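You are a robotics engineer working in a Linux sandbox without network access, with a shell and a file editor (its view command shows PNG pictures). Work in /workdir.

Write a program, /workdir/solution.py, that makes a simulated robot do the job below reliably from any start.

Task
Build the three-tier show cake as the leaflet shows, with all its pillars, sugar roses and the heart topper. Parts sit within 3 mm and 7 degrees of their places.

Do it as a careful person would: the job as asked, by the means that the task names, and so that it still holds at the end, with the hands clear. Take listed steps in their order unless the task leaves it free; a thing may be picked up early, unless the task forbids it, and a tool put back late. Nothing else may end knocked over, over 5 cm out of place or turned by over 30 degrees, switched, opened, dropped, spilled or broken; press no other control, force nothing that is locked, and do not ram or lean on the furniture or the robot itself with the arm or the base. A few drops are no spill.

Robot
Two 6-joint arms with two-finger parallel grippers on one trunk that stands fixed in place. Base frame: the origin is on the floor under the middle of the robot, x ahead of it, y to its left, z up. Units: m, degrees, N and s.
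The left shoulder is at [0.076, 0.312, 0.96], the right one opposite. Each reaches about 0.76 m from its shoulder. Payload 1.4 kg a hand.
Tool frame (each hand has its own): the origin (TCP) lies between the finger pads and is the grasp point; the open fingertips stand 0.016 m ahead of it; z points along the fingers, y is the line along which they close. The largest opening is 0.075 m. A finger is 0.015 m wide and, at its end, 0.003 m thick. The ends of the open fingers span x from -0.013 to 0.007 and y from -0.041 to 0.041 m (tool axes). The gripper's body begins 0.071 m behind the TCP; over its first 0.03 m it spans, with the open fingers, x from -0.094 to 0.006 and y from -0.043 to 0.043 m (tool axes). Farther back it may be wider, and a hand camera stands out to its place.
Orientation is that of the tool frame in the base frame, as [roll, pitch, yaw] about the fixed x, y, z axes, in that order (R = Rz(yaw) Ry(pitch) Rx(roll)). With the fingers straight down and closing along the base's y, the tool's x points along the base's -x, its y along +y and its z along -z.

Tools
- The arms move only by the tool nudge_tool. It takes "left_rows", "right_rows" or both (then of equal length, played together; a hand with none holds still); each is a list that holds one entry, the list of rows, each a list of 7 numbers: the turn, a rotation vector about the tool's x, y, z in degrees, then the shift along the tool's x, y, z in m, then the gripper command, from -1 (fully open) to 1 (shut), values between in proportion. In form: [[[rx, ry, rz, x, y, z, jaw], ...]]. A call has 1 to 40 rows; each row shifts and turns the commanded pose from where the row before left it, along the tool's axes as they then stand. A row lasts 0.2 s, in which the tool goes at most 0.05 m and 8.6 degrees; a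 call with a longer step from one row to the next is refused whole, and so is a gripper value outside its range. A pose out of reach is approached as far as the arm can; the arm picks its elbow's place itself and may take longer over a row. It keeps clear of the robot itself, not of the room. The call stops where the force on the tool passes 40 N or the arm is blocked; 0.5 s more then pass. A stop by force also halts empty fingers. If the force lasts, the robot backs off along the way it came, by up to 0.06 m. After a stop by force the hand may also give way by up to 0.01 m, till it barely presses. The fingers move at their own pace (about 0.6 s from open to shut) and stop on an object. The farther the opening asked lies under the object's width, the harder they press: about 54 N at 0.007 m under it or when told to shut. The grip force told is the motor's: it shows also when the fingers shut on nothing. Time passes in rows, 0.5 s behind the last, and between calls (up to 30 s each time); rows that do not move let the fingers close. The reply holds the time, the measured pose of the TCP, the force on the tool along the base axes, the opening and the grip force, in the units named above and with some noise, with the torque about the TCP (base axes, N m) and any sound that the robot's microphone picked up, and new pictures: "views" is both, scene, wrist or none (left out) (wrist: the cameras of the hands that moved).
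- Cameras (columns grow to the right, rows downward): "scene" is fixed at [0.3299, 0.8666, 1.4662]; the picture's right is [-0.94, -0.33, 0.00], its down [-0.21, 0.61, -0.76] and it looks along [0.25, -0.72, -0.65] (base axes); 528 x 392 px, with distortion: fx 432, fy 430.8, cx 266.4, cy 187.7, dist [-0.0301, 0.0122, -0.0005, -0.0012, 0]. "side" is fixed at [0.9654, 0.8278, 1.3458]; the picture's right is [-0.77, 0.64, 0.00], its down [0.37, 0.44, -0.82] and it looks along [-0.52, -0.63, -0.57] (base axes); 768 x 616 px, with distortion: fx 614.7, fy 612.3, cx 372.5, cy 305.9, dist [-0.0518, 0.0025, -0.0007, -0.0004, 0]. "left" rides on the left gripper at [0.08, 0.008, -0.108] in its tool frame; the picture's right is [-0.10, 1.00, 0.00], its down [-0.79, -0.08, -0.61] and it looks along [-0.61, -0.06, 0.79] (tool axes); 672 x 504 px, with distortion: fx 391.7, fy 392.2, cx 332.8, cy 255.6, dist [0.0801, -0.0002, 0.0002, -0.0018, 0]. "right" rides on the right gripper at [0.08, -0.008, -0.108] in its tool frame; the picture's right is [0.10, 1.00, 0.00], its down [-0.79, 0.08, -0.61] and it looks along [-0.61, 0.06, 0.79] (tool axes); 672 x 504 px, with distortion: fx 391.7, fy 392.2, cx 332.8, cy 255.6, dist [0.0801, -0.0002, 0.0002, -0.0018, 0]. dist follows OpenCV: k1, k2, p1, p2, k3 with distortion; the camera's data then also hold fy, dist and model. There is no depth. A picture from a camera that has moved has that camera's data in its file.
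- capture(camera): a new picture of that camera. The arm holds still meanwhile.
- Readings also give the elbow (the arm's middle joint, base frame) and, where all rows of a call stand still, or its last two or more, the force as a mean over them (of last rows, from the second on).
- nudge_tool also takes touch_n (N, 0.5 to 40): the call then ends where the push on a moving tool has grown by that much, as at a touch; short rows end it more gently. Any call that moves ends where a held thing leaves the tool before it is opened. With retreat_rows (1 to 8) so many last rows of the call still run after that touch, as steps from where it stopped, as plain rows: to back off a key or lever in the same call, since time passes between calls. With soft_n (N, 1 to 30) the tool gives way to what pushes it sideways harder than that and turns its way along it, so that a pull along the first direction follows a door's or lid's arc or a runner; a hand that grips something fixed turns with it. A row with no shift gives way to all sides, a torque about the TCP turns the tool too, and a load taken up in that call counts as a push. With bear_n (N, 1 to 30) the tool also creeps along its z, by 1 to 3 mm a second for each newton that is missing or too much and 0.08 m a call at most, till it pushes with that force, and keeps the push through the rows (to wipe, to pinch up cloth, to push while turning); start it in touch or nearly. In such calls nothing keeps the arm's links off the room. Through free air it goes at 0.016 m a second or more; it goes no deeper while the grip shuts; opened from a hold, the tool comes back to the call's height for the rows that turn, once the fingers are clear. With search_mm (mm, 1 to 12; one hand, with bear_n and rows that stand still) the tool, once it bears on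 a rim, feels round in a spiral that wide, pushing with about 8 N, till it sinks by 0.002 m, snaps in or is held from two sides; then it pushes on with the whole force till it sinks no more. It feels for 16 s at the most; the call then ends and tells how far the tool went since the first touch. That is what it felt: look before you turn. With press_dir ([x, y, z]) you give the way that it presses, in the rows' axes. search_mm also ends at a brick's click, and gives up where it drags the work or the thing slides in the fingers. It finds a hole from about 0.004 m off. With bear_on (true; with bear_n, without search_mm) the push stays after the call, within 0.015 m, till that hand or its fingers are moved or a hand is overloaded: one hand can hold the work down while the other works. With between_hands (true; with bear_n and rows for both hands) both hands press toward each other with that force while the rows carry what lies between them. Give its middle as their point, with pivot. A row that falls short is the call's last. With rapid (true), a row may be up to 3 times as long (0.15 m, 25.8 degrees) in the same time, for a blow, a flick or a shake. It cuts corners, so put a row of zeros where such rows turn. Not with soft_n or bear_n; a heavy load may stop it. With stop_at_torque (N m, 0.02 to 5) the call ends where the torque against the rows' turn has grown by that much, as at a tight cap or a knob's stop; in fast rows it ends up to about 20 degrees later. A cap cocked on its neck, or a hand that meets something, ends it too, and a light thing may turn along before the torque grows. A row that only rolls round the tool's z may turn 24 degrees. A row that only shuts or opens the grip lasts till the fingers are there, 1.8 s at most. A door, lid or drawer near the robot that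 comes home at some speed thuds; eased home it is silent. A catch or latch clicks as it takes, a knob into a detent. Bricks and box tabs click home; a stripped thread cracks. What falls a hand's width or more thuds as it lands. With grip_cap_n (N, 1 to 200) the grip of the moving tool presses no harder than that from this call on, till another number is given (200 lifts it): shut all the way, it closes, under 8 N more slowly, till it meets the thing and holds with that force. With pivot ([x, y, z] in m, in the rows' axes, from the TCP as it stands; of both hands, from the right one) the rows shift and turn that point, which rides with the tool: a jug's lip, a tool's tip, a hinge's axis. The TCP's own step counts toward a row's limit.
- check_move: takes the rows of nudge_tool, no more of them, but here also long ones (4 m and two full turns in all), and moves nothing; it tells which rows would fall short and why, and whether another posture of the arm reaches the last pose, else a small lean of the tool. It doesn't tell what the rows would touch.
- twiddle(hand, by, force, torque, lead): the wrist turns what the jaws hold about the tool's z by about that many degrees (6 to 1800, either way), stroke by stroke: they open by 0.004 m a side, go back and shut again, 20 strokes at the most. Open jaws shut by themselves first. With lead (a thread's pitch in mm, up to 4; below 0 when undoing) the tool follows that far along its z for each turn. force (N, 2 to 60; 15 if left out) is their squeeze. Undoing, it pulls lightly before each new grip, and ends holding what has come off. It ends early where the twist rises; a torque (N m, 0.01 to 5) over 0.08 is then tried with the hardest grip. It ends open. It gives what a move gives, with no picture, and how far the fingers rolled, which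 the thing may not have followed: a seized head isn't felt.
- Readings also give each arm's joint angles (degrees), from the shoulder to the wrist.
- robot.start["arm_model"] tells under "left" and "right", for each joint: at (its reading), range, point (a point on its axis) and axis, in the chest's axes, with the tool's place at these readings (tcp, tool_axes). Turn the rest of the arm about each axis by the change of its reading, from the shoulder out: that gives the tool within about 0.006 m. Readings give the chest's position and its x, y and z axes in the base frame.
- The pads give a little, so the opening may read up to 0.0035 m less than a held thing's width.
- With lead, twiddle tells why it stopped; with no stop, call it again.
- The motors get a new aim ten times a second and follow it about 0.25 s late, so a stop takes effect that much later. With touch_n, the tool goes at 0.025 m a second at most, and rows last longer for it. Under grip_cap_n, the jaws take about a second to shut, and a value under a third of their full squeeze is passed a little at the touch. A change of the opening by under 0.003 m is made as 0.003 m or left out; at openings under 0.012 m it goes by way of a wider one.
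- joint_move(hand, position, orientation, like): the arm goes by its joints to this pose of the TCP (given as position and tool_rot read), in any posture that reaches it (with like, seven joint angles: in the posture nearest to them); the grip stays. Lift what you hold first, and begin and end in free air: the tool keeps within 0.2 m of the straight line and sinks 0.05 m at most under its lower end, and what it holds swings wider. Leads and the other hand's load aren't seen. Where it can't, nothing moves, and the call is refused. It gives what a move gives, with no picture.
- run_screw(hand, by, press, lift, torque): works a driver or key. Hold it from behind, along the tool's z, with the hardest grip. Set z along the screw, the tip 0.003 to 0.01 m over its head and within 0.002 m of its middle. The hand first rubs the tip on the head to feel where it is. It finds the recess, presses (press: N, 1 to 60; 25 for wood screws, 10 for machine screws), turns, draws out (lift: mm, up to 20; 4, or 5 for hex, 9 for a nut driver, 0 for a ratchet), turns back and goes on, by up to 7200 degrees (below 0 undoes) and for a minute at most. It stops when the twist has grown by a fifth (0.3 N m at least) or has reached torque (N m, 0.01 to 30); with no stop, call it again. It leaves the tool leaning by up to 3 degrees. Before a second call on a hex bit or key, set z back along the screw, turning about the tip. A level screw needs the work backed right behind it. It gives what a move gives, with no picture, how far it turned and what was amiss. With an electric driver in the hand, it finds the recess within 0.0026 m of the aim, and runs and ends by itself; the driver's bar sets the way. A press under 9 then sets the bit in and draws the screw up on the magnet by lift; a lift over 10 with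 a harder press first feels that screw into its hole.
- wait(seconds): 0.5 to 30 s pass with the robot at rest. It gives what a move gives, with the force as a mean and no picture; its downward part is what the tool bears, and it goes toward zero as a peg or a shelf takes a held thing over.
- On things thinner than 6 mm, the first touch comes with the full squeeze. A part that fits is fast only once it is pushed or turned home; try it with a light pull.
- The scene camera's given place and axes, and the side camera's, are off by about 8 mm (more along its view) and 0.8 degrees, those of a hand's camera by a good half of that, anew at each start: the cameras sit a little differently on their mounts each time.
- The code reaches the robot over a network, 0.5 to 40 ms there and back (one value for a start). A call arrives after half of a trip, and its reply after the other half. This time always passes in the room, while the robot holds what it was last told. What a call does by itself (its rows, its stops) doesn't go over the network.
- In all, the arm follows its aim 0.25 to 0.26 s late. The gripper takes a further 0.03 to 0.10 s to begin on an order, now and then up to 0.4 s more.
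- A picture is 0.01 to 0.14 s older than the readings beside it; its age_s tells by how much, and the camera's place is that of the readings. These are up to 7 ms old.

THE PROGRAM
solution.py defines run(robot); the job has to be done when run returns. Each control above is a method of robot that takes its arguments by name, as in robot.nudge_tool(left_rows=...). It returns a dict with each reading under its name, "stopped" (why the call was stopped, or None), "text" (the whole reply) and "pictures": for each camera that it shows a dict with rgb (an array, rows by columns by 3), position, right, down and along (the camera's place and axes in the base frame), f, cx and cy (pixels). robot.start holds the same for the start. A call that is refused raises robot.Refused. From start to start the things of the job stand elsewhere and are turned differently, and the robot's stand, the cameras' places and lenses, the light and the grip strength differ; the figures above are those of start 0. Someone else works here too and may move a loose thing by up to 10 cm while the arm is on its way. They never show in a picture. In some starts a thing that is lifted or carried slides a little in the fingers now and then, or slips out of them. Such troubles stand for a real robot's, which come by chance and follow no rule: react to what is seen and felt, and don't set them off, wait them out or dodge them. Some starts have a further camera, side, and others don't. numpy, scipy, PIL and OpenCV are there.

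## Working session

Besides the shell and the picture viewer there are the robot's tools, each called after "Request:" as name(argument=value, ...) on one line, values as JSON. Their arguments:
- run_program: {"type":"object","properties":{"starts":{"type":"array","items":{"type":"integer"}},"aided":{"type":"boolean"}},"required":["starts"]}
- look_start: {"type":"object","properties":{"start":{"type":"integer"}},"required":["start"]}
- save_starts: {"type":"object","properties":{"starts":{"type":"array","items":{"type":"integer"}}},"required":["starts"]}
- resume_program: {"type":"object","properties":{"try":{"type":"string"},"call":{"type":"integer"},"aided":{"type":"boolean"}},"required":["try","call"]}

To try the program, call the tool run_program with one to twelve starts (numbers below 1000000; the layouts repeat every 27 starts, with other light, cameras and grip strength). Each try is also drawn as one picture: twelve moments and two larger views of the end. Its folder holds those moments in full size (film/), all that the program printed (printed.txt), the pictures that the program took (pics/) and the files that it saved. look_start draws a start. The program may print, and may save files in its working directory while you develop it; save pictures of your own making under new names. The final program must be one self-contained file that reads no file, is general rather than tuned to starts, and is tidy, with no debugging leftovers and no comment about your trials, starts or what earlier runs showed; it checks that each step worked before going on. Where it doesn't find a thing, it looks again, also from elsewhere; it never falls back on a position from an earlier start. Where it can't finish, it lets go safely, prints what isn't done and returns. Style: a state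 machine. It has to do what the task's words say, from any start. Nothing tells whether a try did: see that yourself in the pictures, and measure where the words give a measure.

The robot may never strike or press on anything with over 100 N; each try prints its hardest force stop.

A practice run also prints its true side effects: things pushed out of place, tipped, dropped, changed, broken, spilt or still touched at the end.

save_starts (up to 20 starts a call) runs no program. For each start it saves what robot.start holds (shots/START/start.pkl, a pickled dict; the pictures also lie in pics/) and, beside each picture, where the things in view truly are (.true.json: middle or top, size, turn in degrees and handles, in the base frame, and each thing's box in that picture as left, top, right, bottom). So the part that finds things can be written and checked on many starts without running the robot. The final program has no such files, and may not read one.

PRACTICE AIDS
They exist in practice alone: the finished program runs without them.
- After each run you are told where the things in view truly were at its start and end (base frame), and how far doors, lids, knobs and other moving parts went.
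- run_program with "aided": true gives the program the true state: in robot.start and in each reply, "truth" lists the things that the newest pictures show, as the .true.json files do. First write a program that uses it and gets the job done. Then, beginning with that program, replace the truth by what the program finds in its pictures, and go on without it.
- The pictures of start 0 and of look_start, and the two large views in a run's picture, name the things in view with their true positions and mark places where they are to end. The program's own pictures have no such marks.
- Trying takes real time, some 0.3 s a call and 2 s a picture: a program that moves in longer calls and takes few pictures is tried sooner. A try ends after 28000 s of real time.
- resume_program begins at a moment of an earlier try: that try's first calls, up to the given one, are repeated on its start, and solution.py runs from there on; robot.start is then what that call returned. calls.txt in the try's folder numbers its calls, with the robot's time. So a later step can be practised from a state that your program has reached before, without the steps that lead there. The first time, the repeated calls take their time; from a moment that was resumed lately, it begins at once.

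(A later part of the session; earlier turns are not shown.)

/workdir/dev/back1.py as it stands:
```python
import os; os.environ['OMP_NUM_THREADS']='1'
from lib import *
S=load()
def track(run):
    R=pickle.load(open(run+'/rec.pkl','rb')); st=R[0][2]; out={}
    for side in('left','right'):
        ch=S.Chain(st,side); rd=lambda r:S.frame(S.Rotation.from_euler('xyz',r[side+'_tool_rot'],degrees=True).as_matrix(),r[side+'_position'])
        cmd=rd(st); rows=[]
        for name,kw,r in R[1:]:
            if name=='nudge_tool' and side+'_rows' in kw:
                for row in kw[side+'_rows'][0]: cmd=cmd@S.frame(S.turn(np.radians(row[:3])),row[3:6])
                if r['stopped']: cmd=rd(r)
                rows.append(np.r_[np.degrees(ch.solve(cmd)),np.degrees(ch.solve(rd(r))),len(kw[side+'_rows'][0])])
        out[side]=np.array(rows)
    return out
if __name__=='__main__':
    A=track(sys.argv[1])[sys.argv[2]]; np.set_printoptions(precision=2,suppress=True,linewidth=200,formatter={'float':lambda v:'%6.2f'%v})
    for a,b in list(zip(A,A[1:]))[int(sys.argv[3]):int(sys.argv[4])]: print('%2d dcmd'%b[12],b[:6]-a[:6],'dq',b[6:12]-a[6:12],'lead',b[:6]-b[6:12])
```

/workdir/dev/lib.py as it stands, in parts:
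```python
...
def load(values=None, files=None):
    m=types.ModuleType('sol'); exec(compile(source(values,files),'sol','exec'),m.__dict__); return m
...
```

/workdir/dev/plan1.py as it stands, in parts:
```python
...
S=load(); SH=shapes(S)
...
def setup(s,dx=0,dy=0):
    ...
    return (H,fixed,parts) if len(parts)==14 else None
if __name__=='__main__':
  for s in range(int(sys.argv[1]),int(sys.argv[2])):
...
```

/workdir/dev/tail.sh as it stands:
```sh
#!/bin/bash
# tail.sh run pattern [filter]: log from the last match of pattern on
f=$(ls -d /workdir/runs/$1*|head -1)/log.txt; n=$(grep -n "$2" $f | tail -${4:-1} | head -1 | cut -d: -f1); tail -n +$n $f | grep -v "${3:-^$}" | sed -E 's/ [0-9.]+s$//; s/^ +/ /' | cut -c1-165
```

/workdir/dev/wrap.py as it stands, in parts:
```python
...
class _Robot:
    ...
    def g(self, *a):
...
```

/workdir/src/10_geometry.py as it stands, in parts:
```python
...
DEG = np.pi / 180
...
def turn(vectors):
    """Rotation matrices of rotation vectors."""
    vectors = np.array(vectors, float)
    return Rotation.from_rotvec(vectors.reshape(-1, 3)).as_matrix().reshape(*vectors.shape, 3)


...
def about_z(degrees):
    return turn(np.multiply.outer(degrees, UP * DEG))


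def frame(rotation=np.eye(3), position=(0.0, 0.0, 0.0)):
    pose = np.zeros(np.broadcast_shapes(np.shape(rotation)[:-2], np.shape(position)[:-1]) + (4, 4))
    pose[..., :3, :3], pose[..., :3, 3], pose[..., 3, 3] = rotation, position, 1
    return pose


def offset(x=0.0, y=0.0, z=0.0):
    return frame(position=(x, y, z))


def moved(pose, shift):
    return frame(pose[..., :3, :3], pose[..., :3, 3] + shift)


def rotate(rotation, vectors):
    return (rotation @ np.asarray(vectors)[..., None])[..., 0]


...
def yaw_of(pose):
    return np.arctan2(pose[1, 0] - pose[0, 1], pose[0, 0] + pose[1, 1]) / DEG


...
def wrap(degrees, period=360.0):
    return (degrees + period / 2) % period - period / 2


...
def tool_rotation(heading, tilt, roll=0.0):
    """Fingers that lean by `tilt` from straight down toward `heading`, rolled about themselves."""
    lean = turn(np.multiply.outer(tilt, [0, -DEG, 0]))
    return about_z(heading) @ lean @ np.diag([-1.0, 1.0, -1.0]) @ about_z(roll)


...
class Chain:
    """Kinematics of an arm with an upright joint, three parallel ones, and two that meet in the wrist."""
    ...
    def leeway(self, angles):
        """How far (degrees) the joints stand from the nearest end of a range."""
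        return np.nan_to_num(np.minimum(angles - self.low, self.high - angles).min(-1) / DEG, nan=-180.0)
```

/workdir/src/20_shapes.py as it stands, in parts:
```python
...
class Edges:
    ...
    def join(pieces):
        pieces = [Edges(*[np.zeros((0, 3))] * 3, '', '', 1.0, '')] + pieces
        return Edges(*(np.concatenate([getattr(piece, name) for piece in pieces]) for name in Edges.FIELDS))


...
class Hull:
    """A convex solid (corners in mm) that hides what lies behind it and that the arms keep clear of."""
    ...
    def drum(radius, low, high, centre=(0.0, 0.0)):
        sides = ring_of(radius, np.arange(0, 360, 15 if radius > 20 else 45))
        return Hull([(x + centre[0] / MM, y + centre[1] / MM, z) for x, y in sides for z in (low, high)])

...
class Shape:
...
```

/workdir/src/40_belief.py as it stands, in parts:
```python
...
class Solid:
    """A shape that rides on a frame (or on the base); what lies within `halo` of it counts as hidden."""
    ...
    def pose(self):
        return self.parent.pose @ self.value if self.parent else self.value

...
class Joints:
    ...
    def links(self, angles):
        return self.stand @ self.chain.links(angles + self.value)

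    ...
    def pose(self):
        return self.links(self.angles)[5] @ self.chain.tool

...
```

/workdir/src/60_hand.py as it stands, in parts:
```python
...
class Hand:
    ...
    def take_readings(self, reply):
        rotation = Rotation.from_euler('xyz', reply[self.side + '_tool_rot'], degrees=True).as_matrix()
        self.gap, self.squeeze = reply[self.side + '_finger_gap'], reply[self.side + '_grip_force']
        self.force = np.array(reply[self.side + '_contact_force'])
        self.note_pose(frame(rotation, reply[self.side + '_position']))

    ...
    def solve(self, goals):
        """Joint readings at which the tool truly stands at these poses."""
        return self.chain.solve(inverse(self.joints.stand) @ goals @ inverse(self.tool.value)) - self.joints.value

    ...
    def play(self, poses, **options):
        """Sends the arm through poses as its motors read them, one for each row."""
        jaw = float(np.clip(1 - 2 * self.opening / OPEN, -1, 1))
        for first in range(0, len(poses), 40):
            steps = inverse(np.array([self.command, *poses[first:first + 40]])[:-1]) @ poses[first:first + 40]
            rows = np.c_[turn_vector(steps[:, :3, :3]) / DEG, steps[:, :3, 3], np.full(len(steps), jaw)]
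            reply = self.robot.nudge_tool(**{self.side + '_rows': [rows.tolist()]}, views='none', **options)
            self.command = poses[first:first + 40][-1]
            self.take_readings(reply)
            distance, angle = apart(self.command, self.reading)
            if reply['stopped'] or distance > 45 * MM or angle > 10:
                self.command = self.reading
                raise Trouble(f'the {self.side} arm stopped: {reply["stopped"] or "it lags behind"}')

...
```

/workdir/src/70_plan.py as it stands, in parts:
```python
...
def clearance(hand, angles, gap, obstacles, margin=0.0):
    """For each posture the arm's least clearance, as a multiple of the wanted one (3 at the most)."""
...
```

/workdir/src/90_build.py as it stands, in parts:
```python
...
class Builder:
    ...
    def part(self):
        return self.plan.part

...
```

```bash
cd /workdir && cat > dev/reach3.py <<'E'
from plan1 import *
MM=S.MM; DEG=S.DEG
def grips(part,tilt,roll,off,lean=False):
    """lower tip at radius rt; tilt about the lower rim"""
    plate,radius,height=part.size; rt=max(radius-20,32)
    along=np.sqrt(max(rt**2-off**2,100)); rim=np.sqrt(plate**2-off**2)
    flat=S.frame(S.tool_rotation(0.0,90.0,roll),np.array([-along-15.5,off,height/2])*MM)
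    pivot=np.array([-rim,0,0])*MM; T=S.offset(*pivot)@S.frame(S.turn([0,(90-tilt)*DEG,0]))@S.offset(*-pivot)
    return S.frame(S.about_z(S.AZIMUTHS))@T@flat
def feas(hand,g,obs):
    ok=np.ones(len(g),bool); lw=np.full(len(g),99.)
    for gg,gap in ((g,.075),(S.moved(g,-.04*g[:,:3,2]),.075),(S.moved(g,.03*S.UP),.066)):
        a=hand.solve(gg); l=hand.chain.leeway(a); lw=np.minimum(lw,l); ok&=l>2
        if ok.any(): ok[ok]=S.clearance(hand,a[ok],gap,obs)>.7
    return np.where(ok,lw,-9)
for s in range(27):
    x=setup(s) or (s+27<40 and setup(s+27))
    if not x: continue
    H,fixed,parts=x; L=[b for b in fixed if b.name=='large'][0]; line=f'{s:2d} L {L.pose[0,3]:.2f}'
    for k,z,ph,spots in (('medium',149,62,S.LONG_PILLAR_SPOTS),('small',261,46,S.SHORT_PILLAR_SPOTS)):
        p=[q for q in parts if q.name==k][0]; line+=f' | {k[0]} dyaw {S.wrap(S.yaw_of(p.pose)-S.yaw_of(L.pose),120):3.0f}'
        hand=H['left' if k=='medium' else 'right']
        pil=[S.Solid(None,L.pose@S.offset(*q,(z-ph)*MM),SH['long' if k=='medium' else 'short']) for q in spots]
        pil+=[S.Solid(None,L.pose@S.offset(*q,.087),SH['pink']) for q in S.ROSE_SPOTS]+[S.Solid(None,L.pose@S.offset(0,0,.087),SH['red'])]
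        if k=='small': pil+=[S.Solid(None,L.pose@S.offset(z=.149),SH['medium']),S.Solid(None,L.pose@S.offset(z=.215),SH['yellow'])]
        pegs=[S.Solid(None,p.pose,S.Shape([],[S.Hull.drum(4.2,-11,0,q) for q in spots]))]
        res={}
        for roll in (-90,90):
          for off in ((-40,-20,0,20,40) if k=='medium' else (-20,0,20)):
            pl={}
            for pt in (90,87):
                v=feas(hand,L.pose@S.offset(z=z*MM)@grips(p,pt,roll,off),S.ROOM+fixed+pil); pl[pt]=np.maximum(v,np.maximum(np.roll(v,24),np.roll(v,48)))
            for tilt in (81,84):
                pk=feas(hand,p.pose@grips(p,tilt,roll,off),S.ROOM+fixed+pegs+[o for o in parts if o is not p])
                for pt in pl:
                    v=np.minimum(pk,pl[pt]).max()
                    if v>res.get((tilt,pt),(-99,))[0]: res[tilt,pt]=v,roll,off
        line+=' '+' '.join('%d/%d:%2.0f(%d)'%(*k2,v[0],v[2]) for k2,v in res.items())
    print(line,flush=True)
E
python3 -u dev/reach3.py
```

```text
 0 L 0.61 | m dyaw  33 81/90:25(40) 81/87:26(40) 84/90:20(40) 84/87:20(40) | s dyaw  51 81/90:14(-20) 81/87:14(-20) 84/90:11(-20) 84/87:11(-20)
 1 L 0.60 | m dyaw  42 81/90:24(40) 81/87:24(40) 84/90:18(40) 84/87:18(40) | s dyaw  48 81/90:26(-20) 81/87:24(-20) 84/90:26(-20) 84/87:23(0)
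 2 L 0.57 | m dyaw  12 81/90: 7(-40) 81/87:12(40) 84/90: 7(40) 84/87:11(40) | s dyaw  18 81/90:25(0) 81/87:25(0) 84/90:20(20) 84/87:20(20)
 3 L 0.61 | m dyaw  10 81/90:13(40) 81/87:15(-40) 84/90:11(40) 84/87:13(0) | s dyaw  27 81/90:21(0) 81/87:21(0) 84/90:16(0) 84/87:16(0)
 4 L 0.60 | m dyaw -13 81/90: 7(-40) 81/87:15(-40) 84/90: 7(-40) 84/87:11(-40) | s dyaw  35 81/90:28(-20) 81/87:25(0) 84/90:25(0) 84/87:25(0)
 5 L 0.58 | m dyaw   9 81/90: 7(-40) 81/87:12(-40) 84/90: 7(-40) 84/87:11(-40) | s dyaw  55 81/90:11(-20) 81/87:12(-20) 84/90: 9(-20) 84/87: 9(-20)
 6 L 0.60 | m dyaw -14 81/90: 9(-40) 81/87:13(-40) 84/90: 7(-40) 84/87:11(-40) | s dyaw  31 81/90:20(-20) 81/87:20(-20) 84/90:18(-20) 84/87:18(-20)
 7 L 0.60 | m dyaw   4 81/90: 8(-40) 81/87:13(40) 84/90: 6(-40) 84/87:13(40) | s dyaw -60 81/90:11(-20) 81/87:11(-20) 84/90:10(-20) 84/87:11(-20)
 8 L 0.61 | m dyaw  -6 81/90:10(40) 81/87:16(40) 84/90:10(40) 84/87:15(40) | s dyaw  -7 81/90:17(20) 81/87:17(20) 84/90:11(20) 84/87:11(20)
 9 L 0.59 | m dyaw  11 81/90:10(40) 81/87:10(-40) 84/90: 8(40) 84/87: 8(40) | s dyaw  -4 81/90:28(20) 81/87:29(20) 84/90:28(20) 84/87:28(20)
10 L 0.54 | m dyaw   1 81/90:-9(-40) 81/87: 8(-40) 84/90:-9(-40) 84/87: 6(-40) | s dyaw  23 81/90:17(0) 81/87:17(0) 84/90:12(0) 84/87:12(0)
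11 L 0.60 | m dyaw  13 81/90:10(-40) 81/87:16(40) 84/90:10(-40) 84/87:16(40) | s dyaw -10 81/90:15(20) 81/87:15(20) 84/90: 8(20) 84/87: 8(20)
12 L 0.56 | m dyaw -12 81/90: 2(-40) 81/87: 8(-40) 84/90:-9(-40) 84/87: 6(-40) | s dyaw   1 81/90:11(-20) 81/87:11(-20) 84/90: 5(20) 84/87: 5(20)
13 L 0.56 | m dyaw  16 81/90: 7(-40) 81/87:11(40) 84/90: 7(40) 84/87:10(40) | s dyaw   4 81/90:28(20) 81/87:28(0) 84/90:27(0) 84/87:28(0)
14 L 0.63 | m dyaw  -4 81/90: 9(-40) 81/87:12(-20) 84/90: 8(-40) 84/87:10(0) | s dyaw  32 81/90:14(0) 81/87:14(0) 84/90: 8(20) 84/87: 8(20)
15 L 0.59 | m dyaw   4 81/90: 7(-40) 81/87: 9(-40) 84/90: 4(-40) 84/87: 7(-20) | s dyaw  44 81/90:13(-20) 81/87:13(-20) 84/90: 7(0) 84/87: 7(0)
16 L 0.62 | m dyaw  -8 81/90:12(-40) 81/87:16(-40) 84/90: 9(-40) 84/87:14(-40) | s dyaw  -2 81/90:28(0) 81/87:28(0) 84/90:24(20) 84/87:24(20)
17 L 0.58 | m dyaw -10 81/90: 6(-40) 81/87:11(-40) 84/90: 5(-40) 84/87:10(-40) | s dyaw   4 81/90:15(0) 81/87:15(0) 84/90:10(20) 84/87:10(20)
18 L 0.61 | m dyaw  51 81/90:22(40) 81/87:22(40) 84/90:17(40) 84/87:17(40) | s dyaw  31 81/90:17(0) 81/87:17(0) 84/90:12(20) 84/87:12(20)
19 L 0.59 | m dyaw  47 81/90:21(40) 81/87:21(40) 84/90:16(40) 84/87:16(40) | s dyaw  23 81/90:20(20) 81/87:20(20) 84/90:17(0) 84/87:17(0)
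20 L 0.53 | m dyaw  10 81/90: 7(40) 81/87:11(40) 84/90: 4(40) 84/87:11(40) | s dyaw -60 81/90:19(-20) 81/87:19(-20) 84/90:16(-20) 84/87:17(-20)
21 L 0.58 | m dyaw  -6 81/90: 8(-40) 81/87:12(-40) 84/90: 6(-40) 84/87:10(-40) | s dyaw  21 81/90:28(0) 81/87:26(0) 84/90:24(20) 84/87:24(20)
22 L 0.54 | m dyaw  49 81/90:20(40) 81/87:20(40) 84/90:17(40) 84/87:17(40) | s dyaw  38 81/90:26(0) 81/87:23(0) 84/90:21(20) 84/87:21(20)
23 L 0.56 | m dyaw  14 81/90:10(40) 81/87:16(40) 84/90:10(40) 84/87:16(40) | s dyaw -57 81/90:12(-20) 81/87:12(-20) 84/90:11(-20) 84/87:11(-20)
24 L 0.61 | m dyaw  -8 81/90:10(-40) 81/87:15(-40) 84/90: 9(-40) 84/87:14(-40) | s dyaw   2 81/90:13(0) 81/87:13(0) 84/90: 8(0) 84/87: 8(0)
25 L 0.55 | m dyaw  -8 81/90:-9(-40) 81/87: 5(-40) 84/90:-9(-40) 84/87: 4(-40) | s dyaw  13 81/90:15(0) 81/87:15(0) 84/90:10(20) 84/87:10(20)
26 L 0.61 | m dyaw -53 81/90:11(40) 81/87:12(40) 84/90:11(40) 84/87:12(40) | s dyaw -58 81/90:17(-20) 81/87:17(-20) 84/90:14(-20) 84/87:14(-20)
```

```bash
cd /workdir && cat dev/back2.py | head -40; cat > dev/stiff.py <<'E'
from plan1 import *
np.set_printoptions(precision=2,suppress=True,linewidth=200)
from scipy.spatial.transform import Rotation as Rot
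def replay(run):
    rec=pickle.load(open(f'runs/{run}/rec.pkl','rb')); st=rec[0][2]; out=[]
    ch={h:S.Chain(st,h) for h in('left','right')}
    P=lambda r,h:S.frame(Rot.from_euler('xyz',r[h+'_tool_rot'],degrees=True).as_matrix(),r[h+'_position'])
    cmd={h:P(st,h) for h in ch}
    for n,(name,kw,r) in enumerate(rec):
        if name!='nudge_tool': continue
        for h in ch:
            if h+'_rows' in kw:
                for row in kw[h+'_rows'][0]: cmd[h]=cmd[h]@S.frame(S.turn(np.radians(row[:3])),row[3:6])
                q=ch[h].solve(P(r,h)); qc=ch[h].solve(cmd[h]); links=ch[h].links(q)
                ax=S.rotate(links[:,:3,:3],ch[h].axes); pt=S.rotate(links[:,:3,:3],ch[h].points)+links[:,:3,3]
                J=np.c_[np.cross(ax,P(r,h)[:3,3]-pt),ax]
                out.append(dict(n=n,h=h,q=q,lead=qc-q,J=J,w=np.r_[r[h+'_contact_force'],r[h+'_ft_torque']],r=r))
                if r['stopped']: cmd[h]=P(r,h)
    return out
if __name__=='__main__':
    for run in ('012_start20','012_start10'):
        D=replay(run)
        for h in('left','right'):
            d=[x for x in D if x['h']==h and x['n']<300]
            T=np.array([x['J']@x['w'] for x in d]); Ld=np.degrees([x['lead'] for x in d])
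            print(run,h,len(d))
            for j in range(6):
                A=np.c_[Ld[:,j],np.ones(len(d))]; c=np.linalg.lstsq(A,T[:,j],rcond=None)[0]
                print(f'   j{j} K {-c[0]*57.3:6.1f} Nm/rad off {c[1]:.2f} res {np.std(A@c-T[:,j]):.2f} lead pct',np.percentile(Ld[:,j],[2,15,50,85,98]))
    for x in replay('012_start20'):
        if x['n']>300 and x['n']<335: print(x['n'],'q',np.degrees(x['q']).round(0),'lead',np.degrees(x['lead']),'tau',x['J']@x['w'],'Jz',x['J'][:,2])
E
python3 -u dev/stiff.py
```

```text
from back1 import *
np.set_printoptions(precision=2,suppress=True,linewidth=200,formatter={'float':lambda v:'%6.2f'%v})
for run in sys.argv[1:]:
  for side,A in track(run).items():
    if len(A)<8: continue
    dq=np.diff(A[:,6:12],axis=0); lead=(A[:,:6]-A[:,6:12])[1:]; ok=A[1:,8]>45
    f=lambda j,m:(np.median(lead[m,j]),np.std(lead[m,j])) if m.sum()>1 else (np.nan,np.nan)
    P=np.array([f(j,ok&(dq[:,j]>.4)) for j in range(6)]); N=np.array([f(j,ok&(dq[:,j]<-.4)) for j in range(6)])
    print(run[5:],side[0],'d',(P[:,0]-N[:,0])/2,'g',(P[:,0]+N[:,0])/2,'sd',(P[:,1]+N[:,1])/2)
012_start20 left 100
   j0 K   37.7 Nm/rad off -0.01 res 0.28 lead pct [-0.31 -0.18  0.01  0.26  0.72]
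   j1 K   34.0 Nm/rad off 0.09 res 0.43 lead pct [-0.48 -0.24  0.54  0.83  1.3 ]
   j2 K   28.1 Nm/rad off -0.20 res 0.51 lead pct [-1.   -0.69 -0.25  0.28  0.66]
   j3 K    5.9 Nm/rad off -0.03 res 0.33 lead pct [-1.11 -0.5   0.02  0.51  1.99]
   j4 K    5.0 Nm/rad off -0.00 res 0.13 lead pct [-0.31 -0.17  0.12  0.49  2.47]
   j5 K    6.3 Nm/rad off 0.01 res 0.06 lead pct [-0.81 -0.19 -0.    0.27  0.51]
012_start20 right 109
   j0 K   29.6 Nm/rad off -0.05 res 0.26 lead pct [-0.31 -0.19 -0.09  0.03  0.22]
   j1 K   18.4 Nm/rad off 0.07 res 0.42 lead pct [-0.7  -0.45  0.14  0.57  0.94]
   j2 K   18.1 Nm/rad off -0.02 res 0.51 lead pct [-0.91 -0.58 -0.15  0.3   0.73]
   j3 K    3.8 Nm/rad off 0.02 res 0.35 lead pct [-0.74 -0.32  0.07  0.48  0.98]
   j4 K   -0.5 Nm/rad off 0.01 res 0.09 lead pct [-0.69 -0.41 -0.14  0.14  0.56]
   j5 K    3.2 Nm/rad off -0.01 res 0.04 lead pct [-0.49 -0.27 -0.09  0.24  0.35]
012_start10 left 35
   j0 K    8.0 Nm/rad off -0.03 res 0.24 lead pct [-0.18 -0.12  0.05  0.13  0.28]
   j1 K   37.2 Nm/rad off -0.08 res 0.35 lead pct [-0.93 -0.71 -0.29  0.29  0.46]
   j2 K   12.0 Nm/rad off 0.04 res 0.56 lead pct [-0.5  -0.13  0.19  0.46  0.78]
   j3 K   -8.1 Nm/rad off 0.00 res 0.36 lead pct [-0.83 -0.56 -0.23  0.26  0.6 ]
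   j4 K   -5.1 Nm/rad off -0.00 res 0.07 lead pct [-0.35 -0.14  0.03  0.29  0.32]
   j5 K    2.3 Nm/rad off 0.00 res 0.05 lead pct [-0.43 -0.19 -0.04  0.12  0.33]
012_start10 right 103
   j0 K   23.5 Nm/rad off 0.00 res 0.35 lead pct [-0.3  -0.07  0.1   0.2   0.33]
   j1 K   11.1 Nm/rad off 0.04 res 0.47 lead pct [-0.95 -0.73 -0.22  0.3   0.56]
   j2 K   37.8 Nm/rad off 0.22 res 0.62 lead pct [-0.67 -0.16  0.25  0.67  1.  ]
   j3 K  -11.0 Nm/rad off 0.05 res 0.47 lead pct [-0.77 -0.55 -0.18  0.27  0.57]
   j4 K   -3.5 Nm/rad off 0.00 res 0.11 lead pct [-0.45 -0.28 -0.04  0.27  0.47]
   j5 K    4.6 Nm/rad off -0.01 res 0.06 lead pct [-0.28 -0.11  0.05  0.29  0.43]
301 q [-39.  48. 122. -41.  33.  58.] lead [ 0.25  1.5   0.82  2.01  2.72 -1.03] tau [-0.51 -2.02 -1.05 -0.5  -0.5   0.24] Jz [ 0.   -0.39 -0.19 -0.09 -0.1   0.04]
302 q [-39.  48. 122. -42.  33.  59.] lead [ 0.26  1.52  0.76  2.15  2.81 -1.21] tau [-0.54 -1.72 -0.75 -0.45 -0.61  0.21] Jz [ 0.   -0.39 -0.19 -0.09 -0.1   0.04]
303 q [-38.  46. 123. -40.  34.  58.] lead [ 0.09  0.21  0.22  1.62  1.98 -0.63] tau [-0.12 -0.19 -0.28 -0.13 -0.08  0.09] Jz [ 0.   -0.39 -0.19 -0.09 -0.1   0.04]
304 q [-39.  42. 124. -34.  34.  58.] lead [-0.08 -0.78 -0.41 -1.1  -1.23  0.68] tau [ 0.24  1.39  0.6   0.29  0.47 -0.18] Jz [ 0.   -0.38 -0.2  -0.08 -0.11  0.04]
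306 q [ 16.  21. 139. -52.  70.  87.] lead [ 0.13  0.08 -0.76 -2.96 -0.77  0.58] tau [ 0.16  0.61  0.77  0.39 -0.04 -0.08] Jz [-0.   -0.44 -0.34 -0.2  -0.03  0.04]
309 q [ 21.  26. 137. -58.  76.  89.] lead [ 0.71  0.35 -1.47 -3.47  0.27  0.83] tau [-0.83  0.47  1.2   0.46  0.13 -0.13] Jz [-0.   -0.46 -0.34 -0.22 -0.02  0.04]
310 q [ 21.  26. 137. -58.  77.  89.] lead [ 0.96 -0.23 -1.9  -3.79 -0.33  0.92] tau [-1.01  2.68  3.59  1.58  0.2  -0.35] Jz [-0.   -0.46 -0.35 -0.22 -0.02  0.04]
311 q [ 22.  26. 136. -57.  77.  89.] lead [ 1.03 -0.39 -1.99 -4.36 -1.2   0.99] tau [-1.05  1.18  1.88  0.82  0.25 -0.19] Jz [-0.   -0.47 -0.35 -0.22 -0.02  0.04]
312 q [ 22.  26. 136. -57.  77.  89.] lead [ 1.02 -0.51 -1.92 -4.49 -2.04  1.06] tau [-1.28  1.7   2.29  1.07  0.35 -0.22] Jz [-0.   -0.47 -0.35 -0.22 -0.02  0.04]
313 q [ 22.  26. 136. -57.  77.  89.] lead [ 1.01 -0.6  -1.27 -4.53 -2.62  1.09] tau [-1.32  1.93  1.76  1.06  0.57 -0.23] Jz [-0.   -0.47 -0.35 -0.22 -0.02  0.04]
314 q [ 22.  26. 136. -57.  77.  89.] lead [ 0.94 -0.53 -1.11 -4.48 -2.69  1.12] tau [-1.68  1.63  1.43  0.88  0.69 -0.21] Jz [-0.   -0.46 -0.35 -0.22 -0.02  0.04]
315 q [ 22.  26. 136. -57.  76.  89.] lead [ 0.8  -0.29 -1.25 -4.57 -2.39  1.23] tau [-1.33  1.21  1.47  0.74  0.47 -0.17] Jz [-0.   -0.46 -0.35 -0.22 -0.02  0.04]
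318 q [ 22.  26. 136. -57.  76.  89.] lead [ 1.31  0.43 -1.5  -4.39 -2.07  1.32] tau [-1.6   0.3   1.27  0.41  0.41 -0.09] Jz [-0.   -0.47 -0.35 -0.22 -0.02  0.04]
319 q [ 23.  27. 136. -57.  77.  90.] lead [ 1.02  0.24 -1.67 -4.02 -2.39  1.11] tau [-1.13  0.46  1.17  0.45  0.27 -0.1 ] Jz [-0.   -0.47 -0.35 -0.22 -0.02  0.04]
320 q [ 22.  27. 135. -57.  76.  89.] lead [ 0.12 -0.58 -1.38 -4.31 -1.38  0.46] tau [-0.27  1.79  2.2   1.08  0.02 -0.17] Jz [-0.   -0.47 -0.35 -0.22 -0.02  0.04]
321 q [ 22.  27. 136. -58.  77.  89.] lead [ 0.14 -0.62 -0.52 -3.24 -0.21  0.72] tau [ 0.05  1.64  1.08  0.8   0.07 -0.15] Jz [-0.   -0.47 -0.35 -0.22 -0.02  0.04]
322 q [ 22.  26. 136. -58.  77.  89.] lead [ 0.12 -0.54 -0.96 -3.8  -0.67  0.73] tau [-0.23  1.56  1.46  0.86  0.08 -0.16] Jz [-0.   -0.47 -0.35 -0.22 -0.02  0.04]
323 q [ 22.  26. 136. -57.  76.  89.] lead [ 0.12 -0.22 -1.1  -4.17 -0.95  0.7 ] tau [-0.21  1.09  0.97  0.63  0.11 -0.13] Jz [-0.   -0.47 -0.35 -0.22 -0.02  0.04]
324 q [ 22.  26. 136. -57.  76.  89.] lead [ 0.11 -0.13 -1.24 -4.15 -1.23  0.66] tau [-0.65  0.93  0.95  0.55  0.24 -0.12] Jz [-0.   -0.47 -0.35 -0.22 -0.02  0.04]
327 q [ 21.  29. 135. -61.  73.  91.] lead [ 0.46  0.1  -1.38 -4.07 -2.15  0.95] tau [-0.71 -0.36  0.77  0.13  0.09  0.03] Jz [-0.   -0.47 -0.34 -0.21 -0.02  0.04]
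328 q [ 21.  29. 135. -61.  73.  91.] lead [ 0.95 -0.58 -1.84 -4.01 -2.84  1.09] tau [-1.32  1.41  1.5   0.82  0.46 -0.19] Jz [-0.   -0.47 -0.34 -0.21 -0.02  0.04]
329 q [ 21.  29. 135. -61.  73.  91.] lead [ 1.17 -0.76 -1.94 -4.34 -3.1   1.17] tau [-2.18  1.99  2.14  1.1   0.69 -0.21] Jz [-0.   -0.47 -0.34 -0.22 -0.02  0.04]
330 q [ 21.  29. 135. -61.  73.  91.] lead [ 1.33 -0.79 -1.88 -4.65 -3.05  1.26] tau [-1.56  1.7   2.04  1.    0.49 -0.22] Jz [-0.   -0.47 -0.34 -0.21 -0.02  0.04]
331 q [ 21.  29. 135. -61.  73.  91.] lead [ 1.46 -0.8  -1.55 -4.63 -3.08  1.34] tau [-2.27  1.76  1.95  1.02  0.75 -0.19] Jz [-0.   -0.47 -0.34 -0.21 -0.02  0.04]
332 q [ 21.  29. 135. -61.  73.  91.] lead [ 1.52 -0.76 -1.57 -4.61 -3.26  1.37] tau [-1.76  1.41  1.68  0.88  0.59 -0.16] Jz [-0.   -0.47 -0.34 -0.22 -0.02  0.04]
333 q [ 21.  29. 135. -61.  74.  91.] lead [ 1.49 -0.77 -1.57 -4.59 -3.43  1.37] tau [-2.    1.31  1.55  0.83  0.68 -0.19] Jz [-0.   -0.47 -0.34 -0.22 -0.02  0.04]
```

```bash
cd /workdir && dev/tail.sh 012_start2 "== reach" "" 1 | cut -c1-190; dev/tail.sh 012_start10 "== reach" "" 1
```

```text
== reach [143s c84] pink rose right tilt 43 cost 0.0 seat pink rose
 c85 R rows 16 at [509.4, -153.6, 844.2] lead [0.8, 1.8, -3.5] gap 46.5 sq 0 F [-0.0, -0.0, 1.0]
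 pic31 R flower rack: ok 0.98 moved 1.6mm 0.2deg at [535.3, -177.0, 740.0] yaw 1.4 
== grasp [147s c86] 
 c87 R rows 3 at [510.1, -151.6, 839.1] lead [0.9, 1.7, -2.7] gap 46.5 sq 0 F [-0.0, -1.0, 0.0]
 settle 1 calls miss [-0.1, 0.1, 1.5] 0.1deg
 c88 R rows 4 at [515.1, -151.3, 823.1] lead [2.3, 0.7, -0.6] gap 46.5 sq 0 F [-1.0, -0.0, 1.0]
 c89 R rows 3 at [516.4, -150.6, 825.4] lead [2.9, 0.8, 5.7] gap 46.5 sq 0 F [0.0, 0.0, -1.0]
 settle 2 calls miss [-0.4, -0.2, 0.0] 0.3deg
 pic32 R flower rack: ok 0.93 moved 2.1mm 0.2deg at [535.5, -177.4, 740.0] yaw 1.2 
 c91 R rows 6 at [527.7, -150.5, 796.7] lead [2.2, -0.7, -0.3] gap 46.5 sq 0 F [-1.0, 0.0, 1.0]
 settle 1 calls miss [-0.4, 0.5, 0.5] 0.2deg
 pic33 R flower rack: ok 0.91 moved 0.7mm 0.1deg at [535.4, -177.6, 740.0] yaw 1.1 
 settle 0 calls miss [-0.4, 0.2, -0.3] 0.2deg
 c93 R rows 3 at [529.8, -150.4, 798.6] lead [0.3, -0.4, -2.0] gap 24.4 sq 30 F [-0.0, 0.0, 1.0]
 truth [0.539, -0.145, 0.775] 141.0 tilt 0 [0.754, 0.795]
== lift [157s c93] 
 c94 R rows 5 at [529.2, -150.5, 810.4] lead [2.0, 0.0, 3.0] gap 24.4 sq 30 F [0.0, 1.0, -1.0]
 c95 R rows 6 at [529.6, -150.4, 839.3] lead [2.5, 0.0, 4.4] gap 24.4 sq 29 F [0.0, -1.0, -1.0]
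 pic34 R pink rose: ok 0.90 moved 0.6mm 0.4deg at [534.4, -149.9, 817.3] yaw 1.1 inhand [11.6, 0.1, 19.8] lean 0.4 
 truth [0.538, -0.146, 0.816] 141.0 tilt 0 [0.795, 0.836]
== carry [162s c96] 
 c97 R rows 10 at [599.8, -43.1, 891.8] lead [0.2, 0.9, -2.5] gap 24.4 sq 29 F [-2.0, -2.0, -0.0]
== align [165s c97] 
 pic35 L large tier: ok 0.92 moved 0.1mm 0.1deg at [565.2, 25.8, 740.0] yaw 0.5 
 pic35 L pink rose: ok 0.73 moved 0.7mm 0.2deg at [604.6, -42.8, 869.9] yaw 0.7 inhand [11.7, 0.0, 19.5] lean 0.3 
 pic36 R large tier: ok 1.00 moved 1.3mm 0.2deg at [565.0, 26.0, 740.0] yaw 0.5 
 pic36 R pink rose: ok 0.94 moved 0.3mm 0.1deg at [604.3, -43.7, 869.6] yaw 0.6 inhand [12.1, -0.1, 18.9] lean 0.2 
 c100 R rows 4 at [599.4, -42.4, 876.2] lead [0.4, 1.3, -4.7] gap 24.4 sq 30 F [0.0, -0.0, 0.0]
 c101 R rows 3 at [601.4, -40.1, 876.4] lead [-0.1, -0.1, -3.1] gap 24.4 sq 29 F [6.0, 2.0, 1.0]
 c102 R rows 3 at [599.7, -42.1, 875.0] lead [2.1, 0.4, 6.6] gap 24.4 sq 30 F [2.0, 2.0, -0.0]
 c103 R rows 3 at [601.0, -41.9, 878.8] lead [1.4, 0.5, 5.6] gap 24.4 sq 30 F [-0.0, -0.0, -1.0]
 settle 4 calls miss [-0.1, 0.4, -0.7] 0.1deg
 pic37 L large tier: ok 0.92 moved 0.1mm 0.1deg at [565.0, 26.0, 740.0] yaw 0.5 
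 pic37 L pink rose: ok 0.70 0.79 moved 3.5mm 5.3deg at [601.8, -40.9, 855.4] yaw 1.7 inhand [15.0, 0.9, 17.8] lean 5.2 
 pic38 R large tier: ok 0.92 moved 1.1mm 0.1deg at [565.3, 25.9, 740.0] yaw 0.6 
 pic38 R pink rose: ok 0.81 moved 1.2mm 2.7deg at [602.2, -41.5, 856.5] yaw 0.2 inhand [13.5, -0.1, 18.1] lean 4.2 
 c106 R rows 3 at [600.5, -42.2, 876.4] lead [1.1, 1.1, 5.9] gap 24.4 sq 29 F [-2.0, -2.0, -1.0]
 settle 1 calls miss [0.5, 0.7, 1.8] 0.3deg
 pic39 L large tier: ok 0.94 moved 0.1mm 0.0deg at [565.2, 26.1, 740.0] yaw 0.5 
 pic39 L pink rose: ok 0.73 moved 0.1mm 0.3deg at [604.5, -42.1, 854.3] yaw 0.7 inhand [13.5, -0.1, 18.1] lean 0.3 
 pic40 R large tier: ok 0.86 moved 0.7mm 0.1deg at [565.1, 26.3, 740.0] yaw 0.6 
 pic40 R pink rose: ok 0.81 moved 0.4mm 0.6deg at [604.7, -42.5, 855.1] yaw 0.6 inhand [13.2, -0.2, 18.1] lean 0.3 
 c109 R rows 3 at [600.2, -40.2, 878.3] lead [0.1, 0.9, -1.2] gap 24.4 sq 30 F [-1.0, -2.0, 0.0]
 c110 R rows 3 at [600.8, -41.0, 878.7] lead [0.2, 0.0, -0.6] gap 24.4 sq 29 F [-1.0, -0.0, -0.0]
 settle 2 calls miss [-0.1, -0.1, -0.7] 0.2deg
 pic41 L large tier: ok 0.95 moved 0.2mm 0.0deg at [565.2, 26.2, 740.0] yaw 0.6 
 pic41 L pink rose: ok 0.70 0.67 0.61 moved 1.2mm 1.2deg at [604.3, -40.7, 855.7] yaw 0.5 inhand [13.8, -0.1, 18.1] lean 1.4 
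 pic42 R large tier: ok 0.89 moved 0.9mm 0.1deg at [565.2, 26.1, 740.0] yaw 0.5 
 pic42 R pink rose: ok 0.79 moved 0.5mm 0.3deg at [604.2, -40.4, 856.8] yaw 0.5 inhand [13.6, -0.2, 18.2] lean 1.4 
 truth [0.61, -0.036, 0.856] 141.0 tilt 3 [0.834, 0.877]
== insert [185s c112] 
 c113 R rows 3 at [599.6, -42.4, 870.8] lead [1.8, 0.6, 4.9] gap 24.4 sq 30 F [2.0, 1.0, 0.0]
 c114 R rows 3 at [600.3, -41.5, 873.7] lead [0.5, -0.2, -1.2] gap 24.4 sq 29 F [-1.0, -1.0, -0.0]
 settle 2 calls miss [0.1, 0.1, -0.4] 0.0deg
 c115 R rows 5 at [601.7, -41.3, 869.8] lead [-1.7, -0.9, -8.9] gap 24.4 sq 29 F [-2.0, -2.0, 2.0]
 c116 R rows 4 at [601.8, -41.0, 869.6] lead [-3.1, -1.3, -13.1] gap 24.4 sq 30 F [-3.0, -2.0, 2.0]
 c117 R rows 4 at [601.8, -40.9, 869.2] lead [-4.7, -1.4, -17.0] gap 24.4 sq 29 F [-2.0, -2.0, 2.0]
END 2
== reach [350s c195] long pillar left tilt 44 cost 0.0 seat long pillar
 c196 L rows 12 at [504.8, 279.9, 861.6] lead [-0.9, 0.9, 1.5] gap 43.7 sq 0 F [1.0, 0.0, -1.0]
 pic65 L pillar rack: ok 0.78 moved 1.0mm 0.2deg at [522.7, 253.4, 740.0] yaw 0.7 
== grasp [354s c197] 
 settle 0 calls miss [-0.7, 2.2, 1.5] 0.7deg
 c198 L rows 4 at [508.9, 282.1, 844.7] lead [-1.6, 0.4, -3.1] gap 43.7 sq 0 F [-0.0, -0.0, 1.0]
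 c199 L rows 3 at [511.2, 281.4, 848.4] lead [-0.4, -0.2, 0.8] gap 43.7 sq 0 F [-1.0, -0.0, 0.0]
 settle 2 calls miss [-0.8, -0.3, -0.7] 0.4deg
 pic66 L pillar rack: ok 0.74 moved 0.4mm 0.1deg at [522.6, 253.2, 740.0] yaw 0.6 [('short pillar', 0.53)]
 c201 L rows 5 at [522.4, 281.5, 819.9] lead [1.2, -0.5, -0.9] gap 43.7 sq 0 F [-2.0, 0.0, 0.0]
 settle 1 calls miss [-0.9, -0.3, -0.1] 0.2deg
 pic67 L pillar rack: ok 0.71 moved 0.6mm 0.2deg at [522.6, 253.3, 740.0] yaw 0.7 
 settle 0 calls miss [-1.1, -0.1, -0.5] 0.2deg
 c203 L rows 3 at [523.2, 281.0, 819.5] lead [0.4, -0.4, -0.4] gap 21.3 sq 34 F [-0.0, 1.0, 1.0]
 truth [0.53, 0.273, 0.794] 90.0 tilt 1 [0.75, 0.838]
== lift [363s c203] 
 c204 L rows 5 at [523.6, 281.0, 831.4] lead [0.6, -0.3, 4.8] gap 21.3 sq 33 F [-0.0, -0.0, -1.0]
 c205 L rows 7 at [523.9, 281.2, 864.6] lead [0.6, -0.4, 5.4] gap 21.3 sq 34 F [-0.0, 1.0, -2.0]
 pic68 L long pillar: FAIL 0.45 0.29 moved 0.0mm 0.0deg at [522.9, 281.4, 821.3] yaw 0.7 inhand [31.0, 0.4, 30.5] lean 0.1 [('long pillar', 0.29)]
END 5
```

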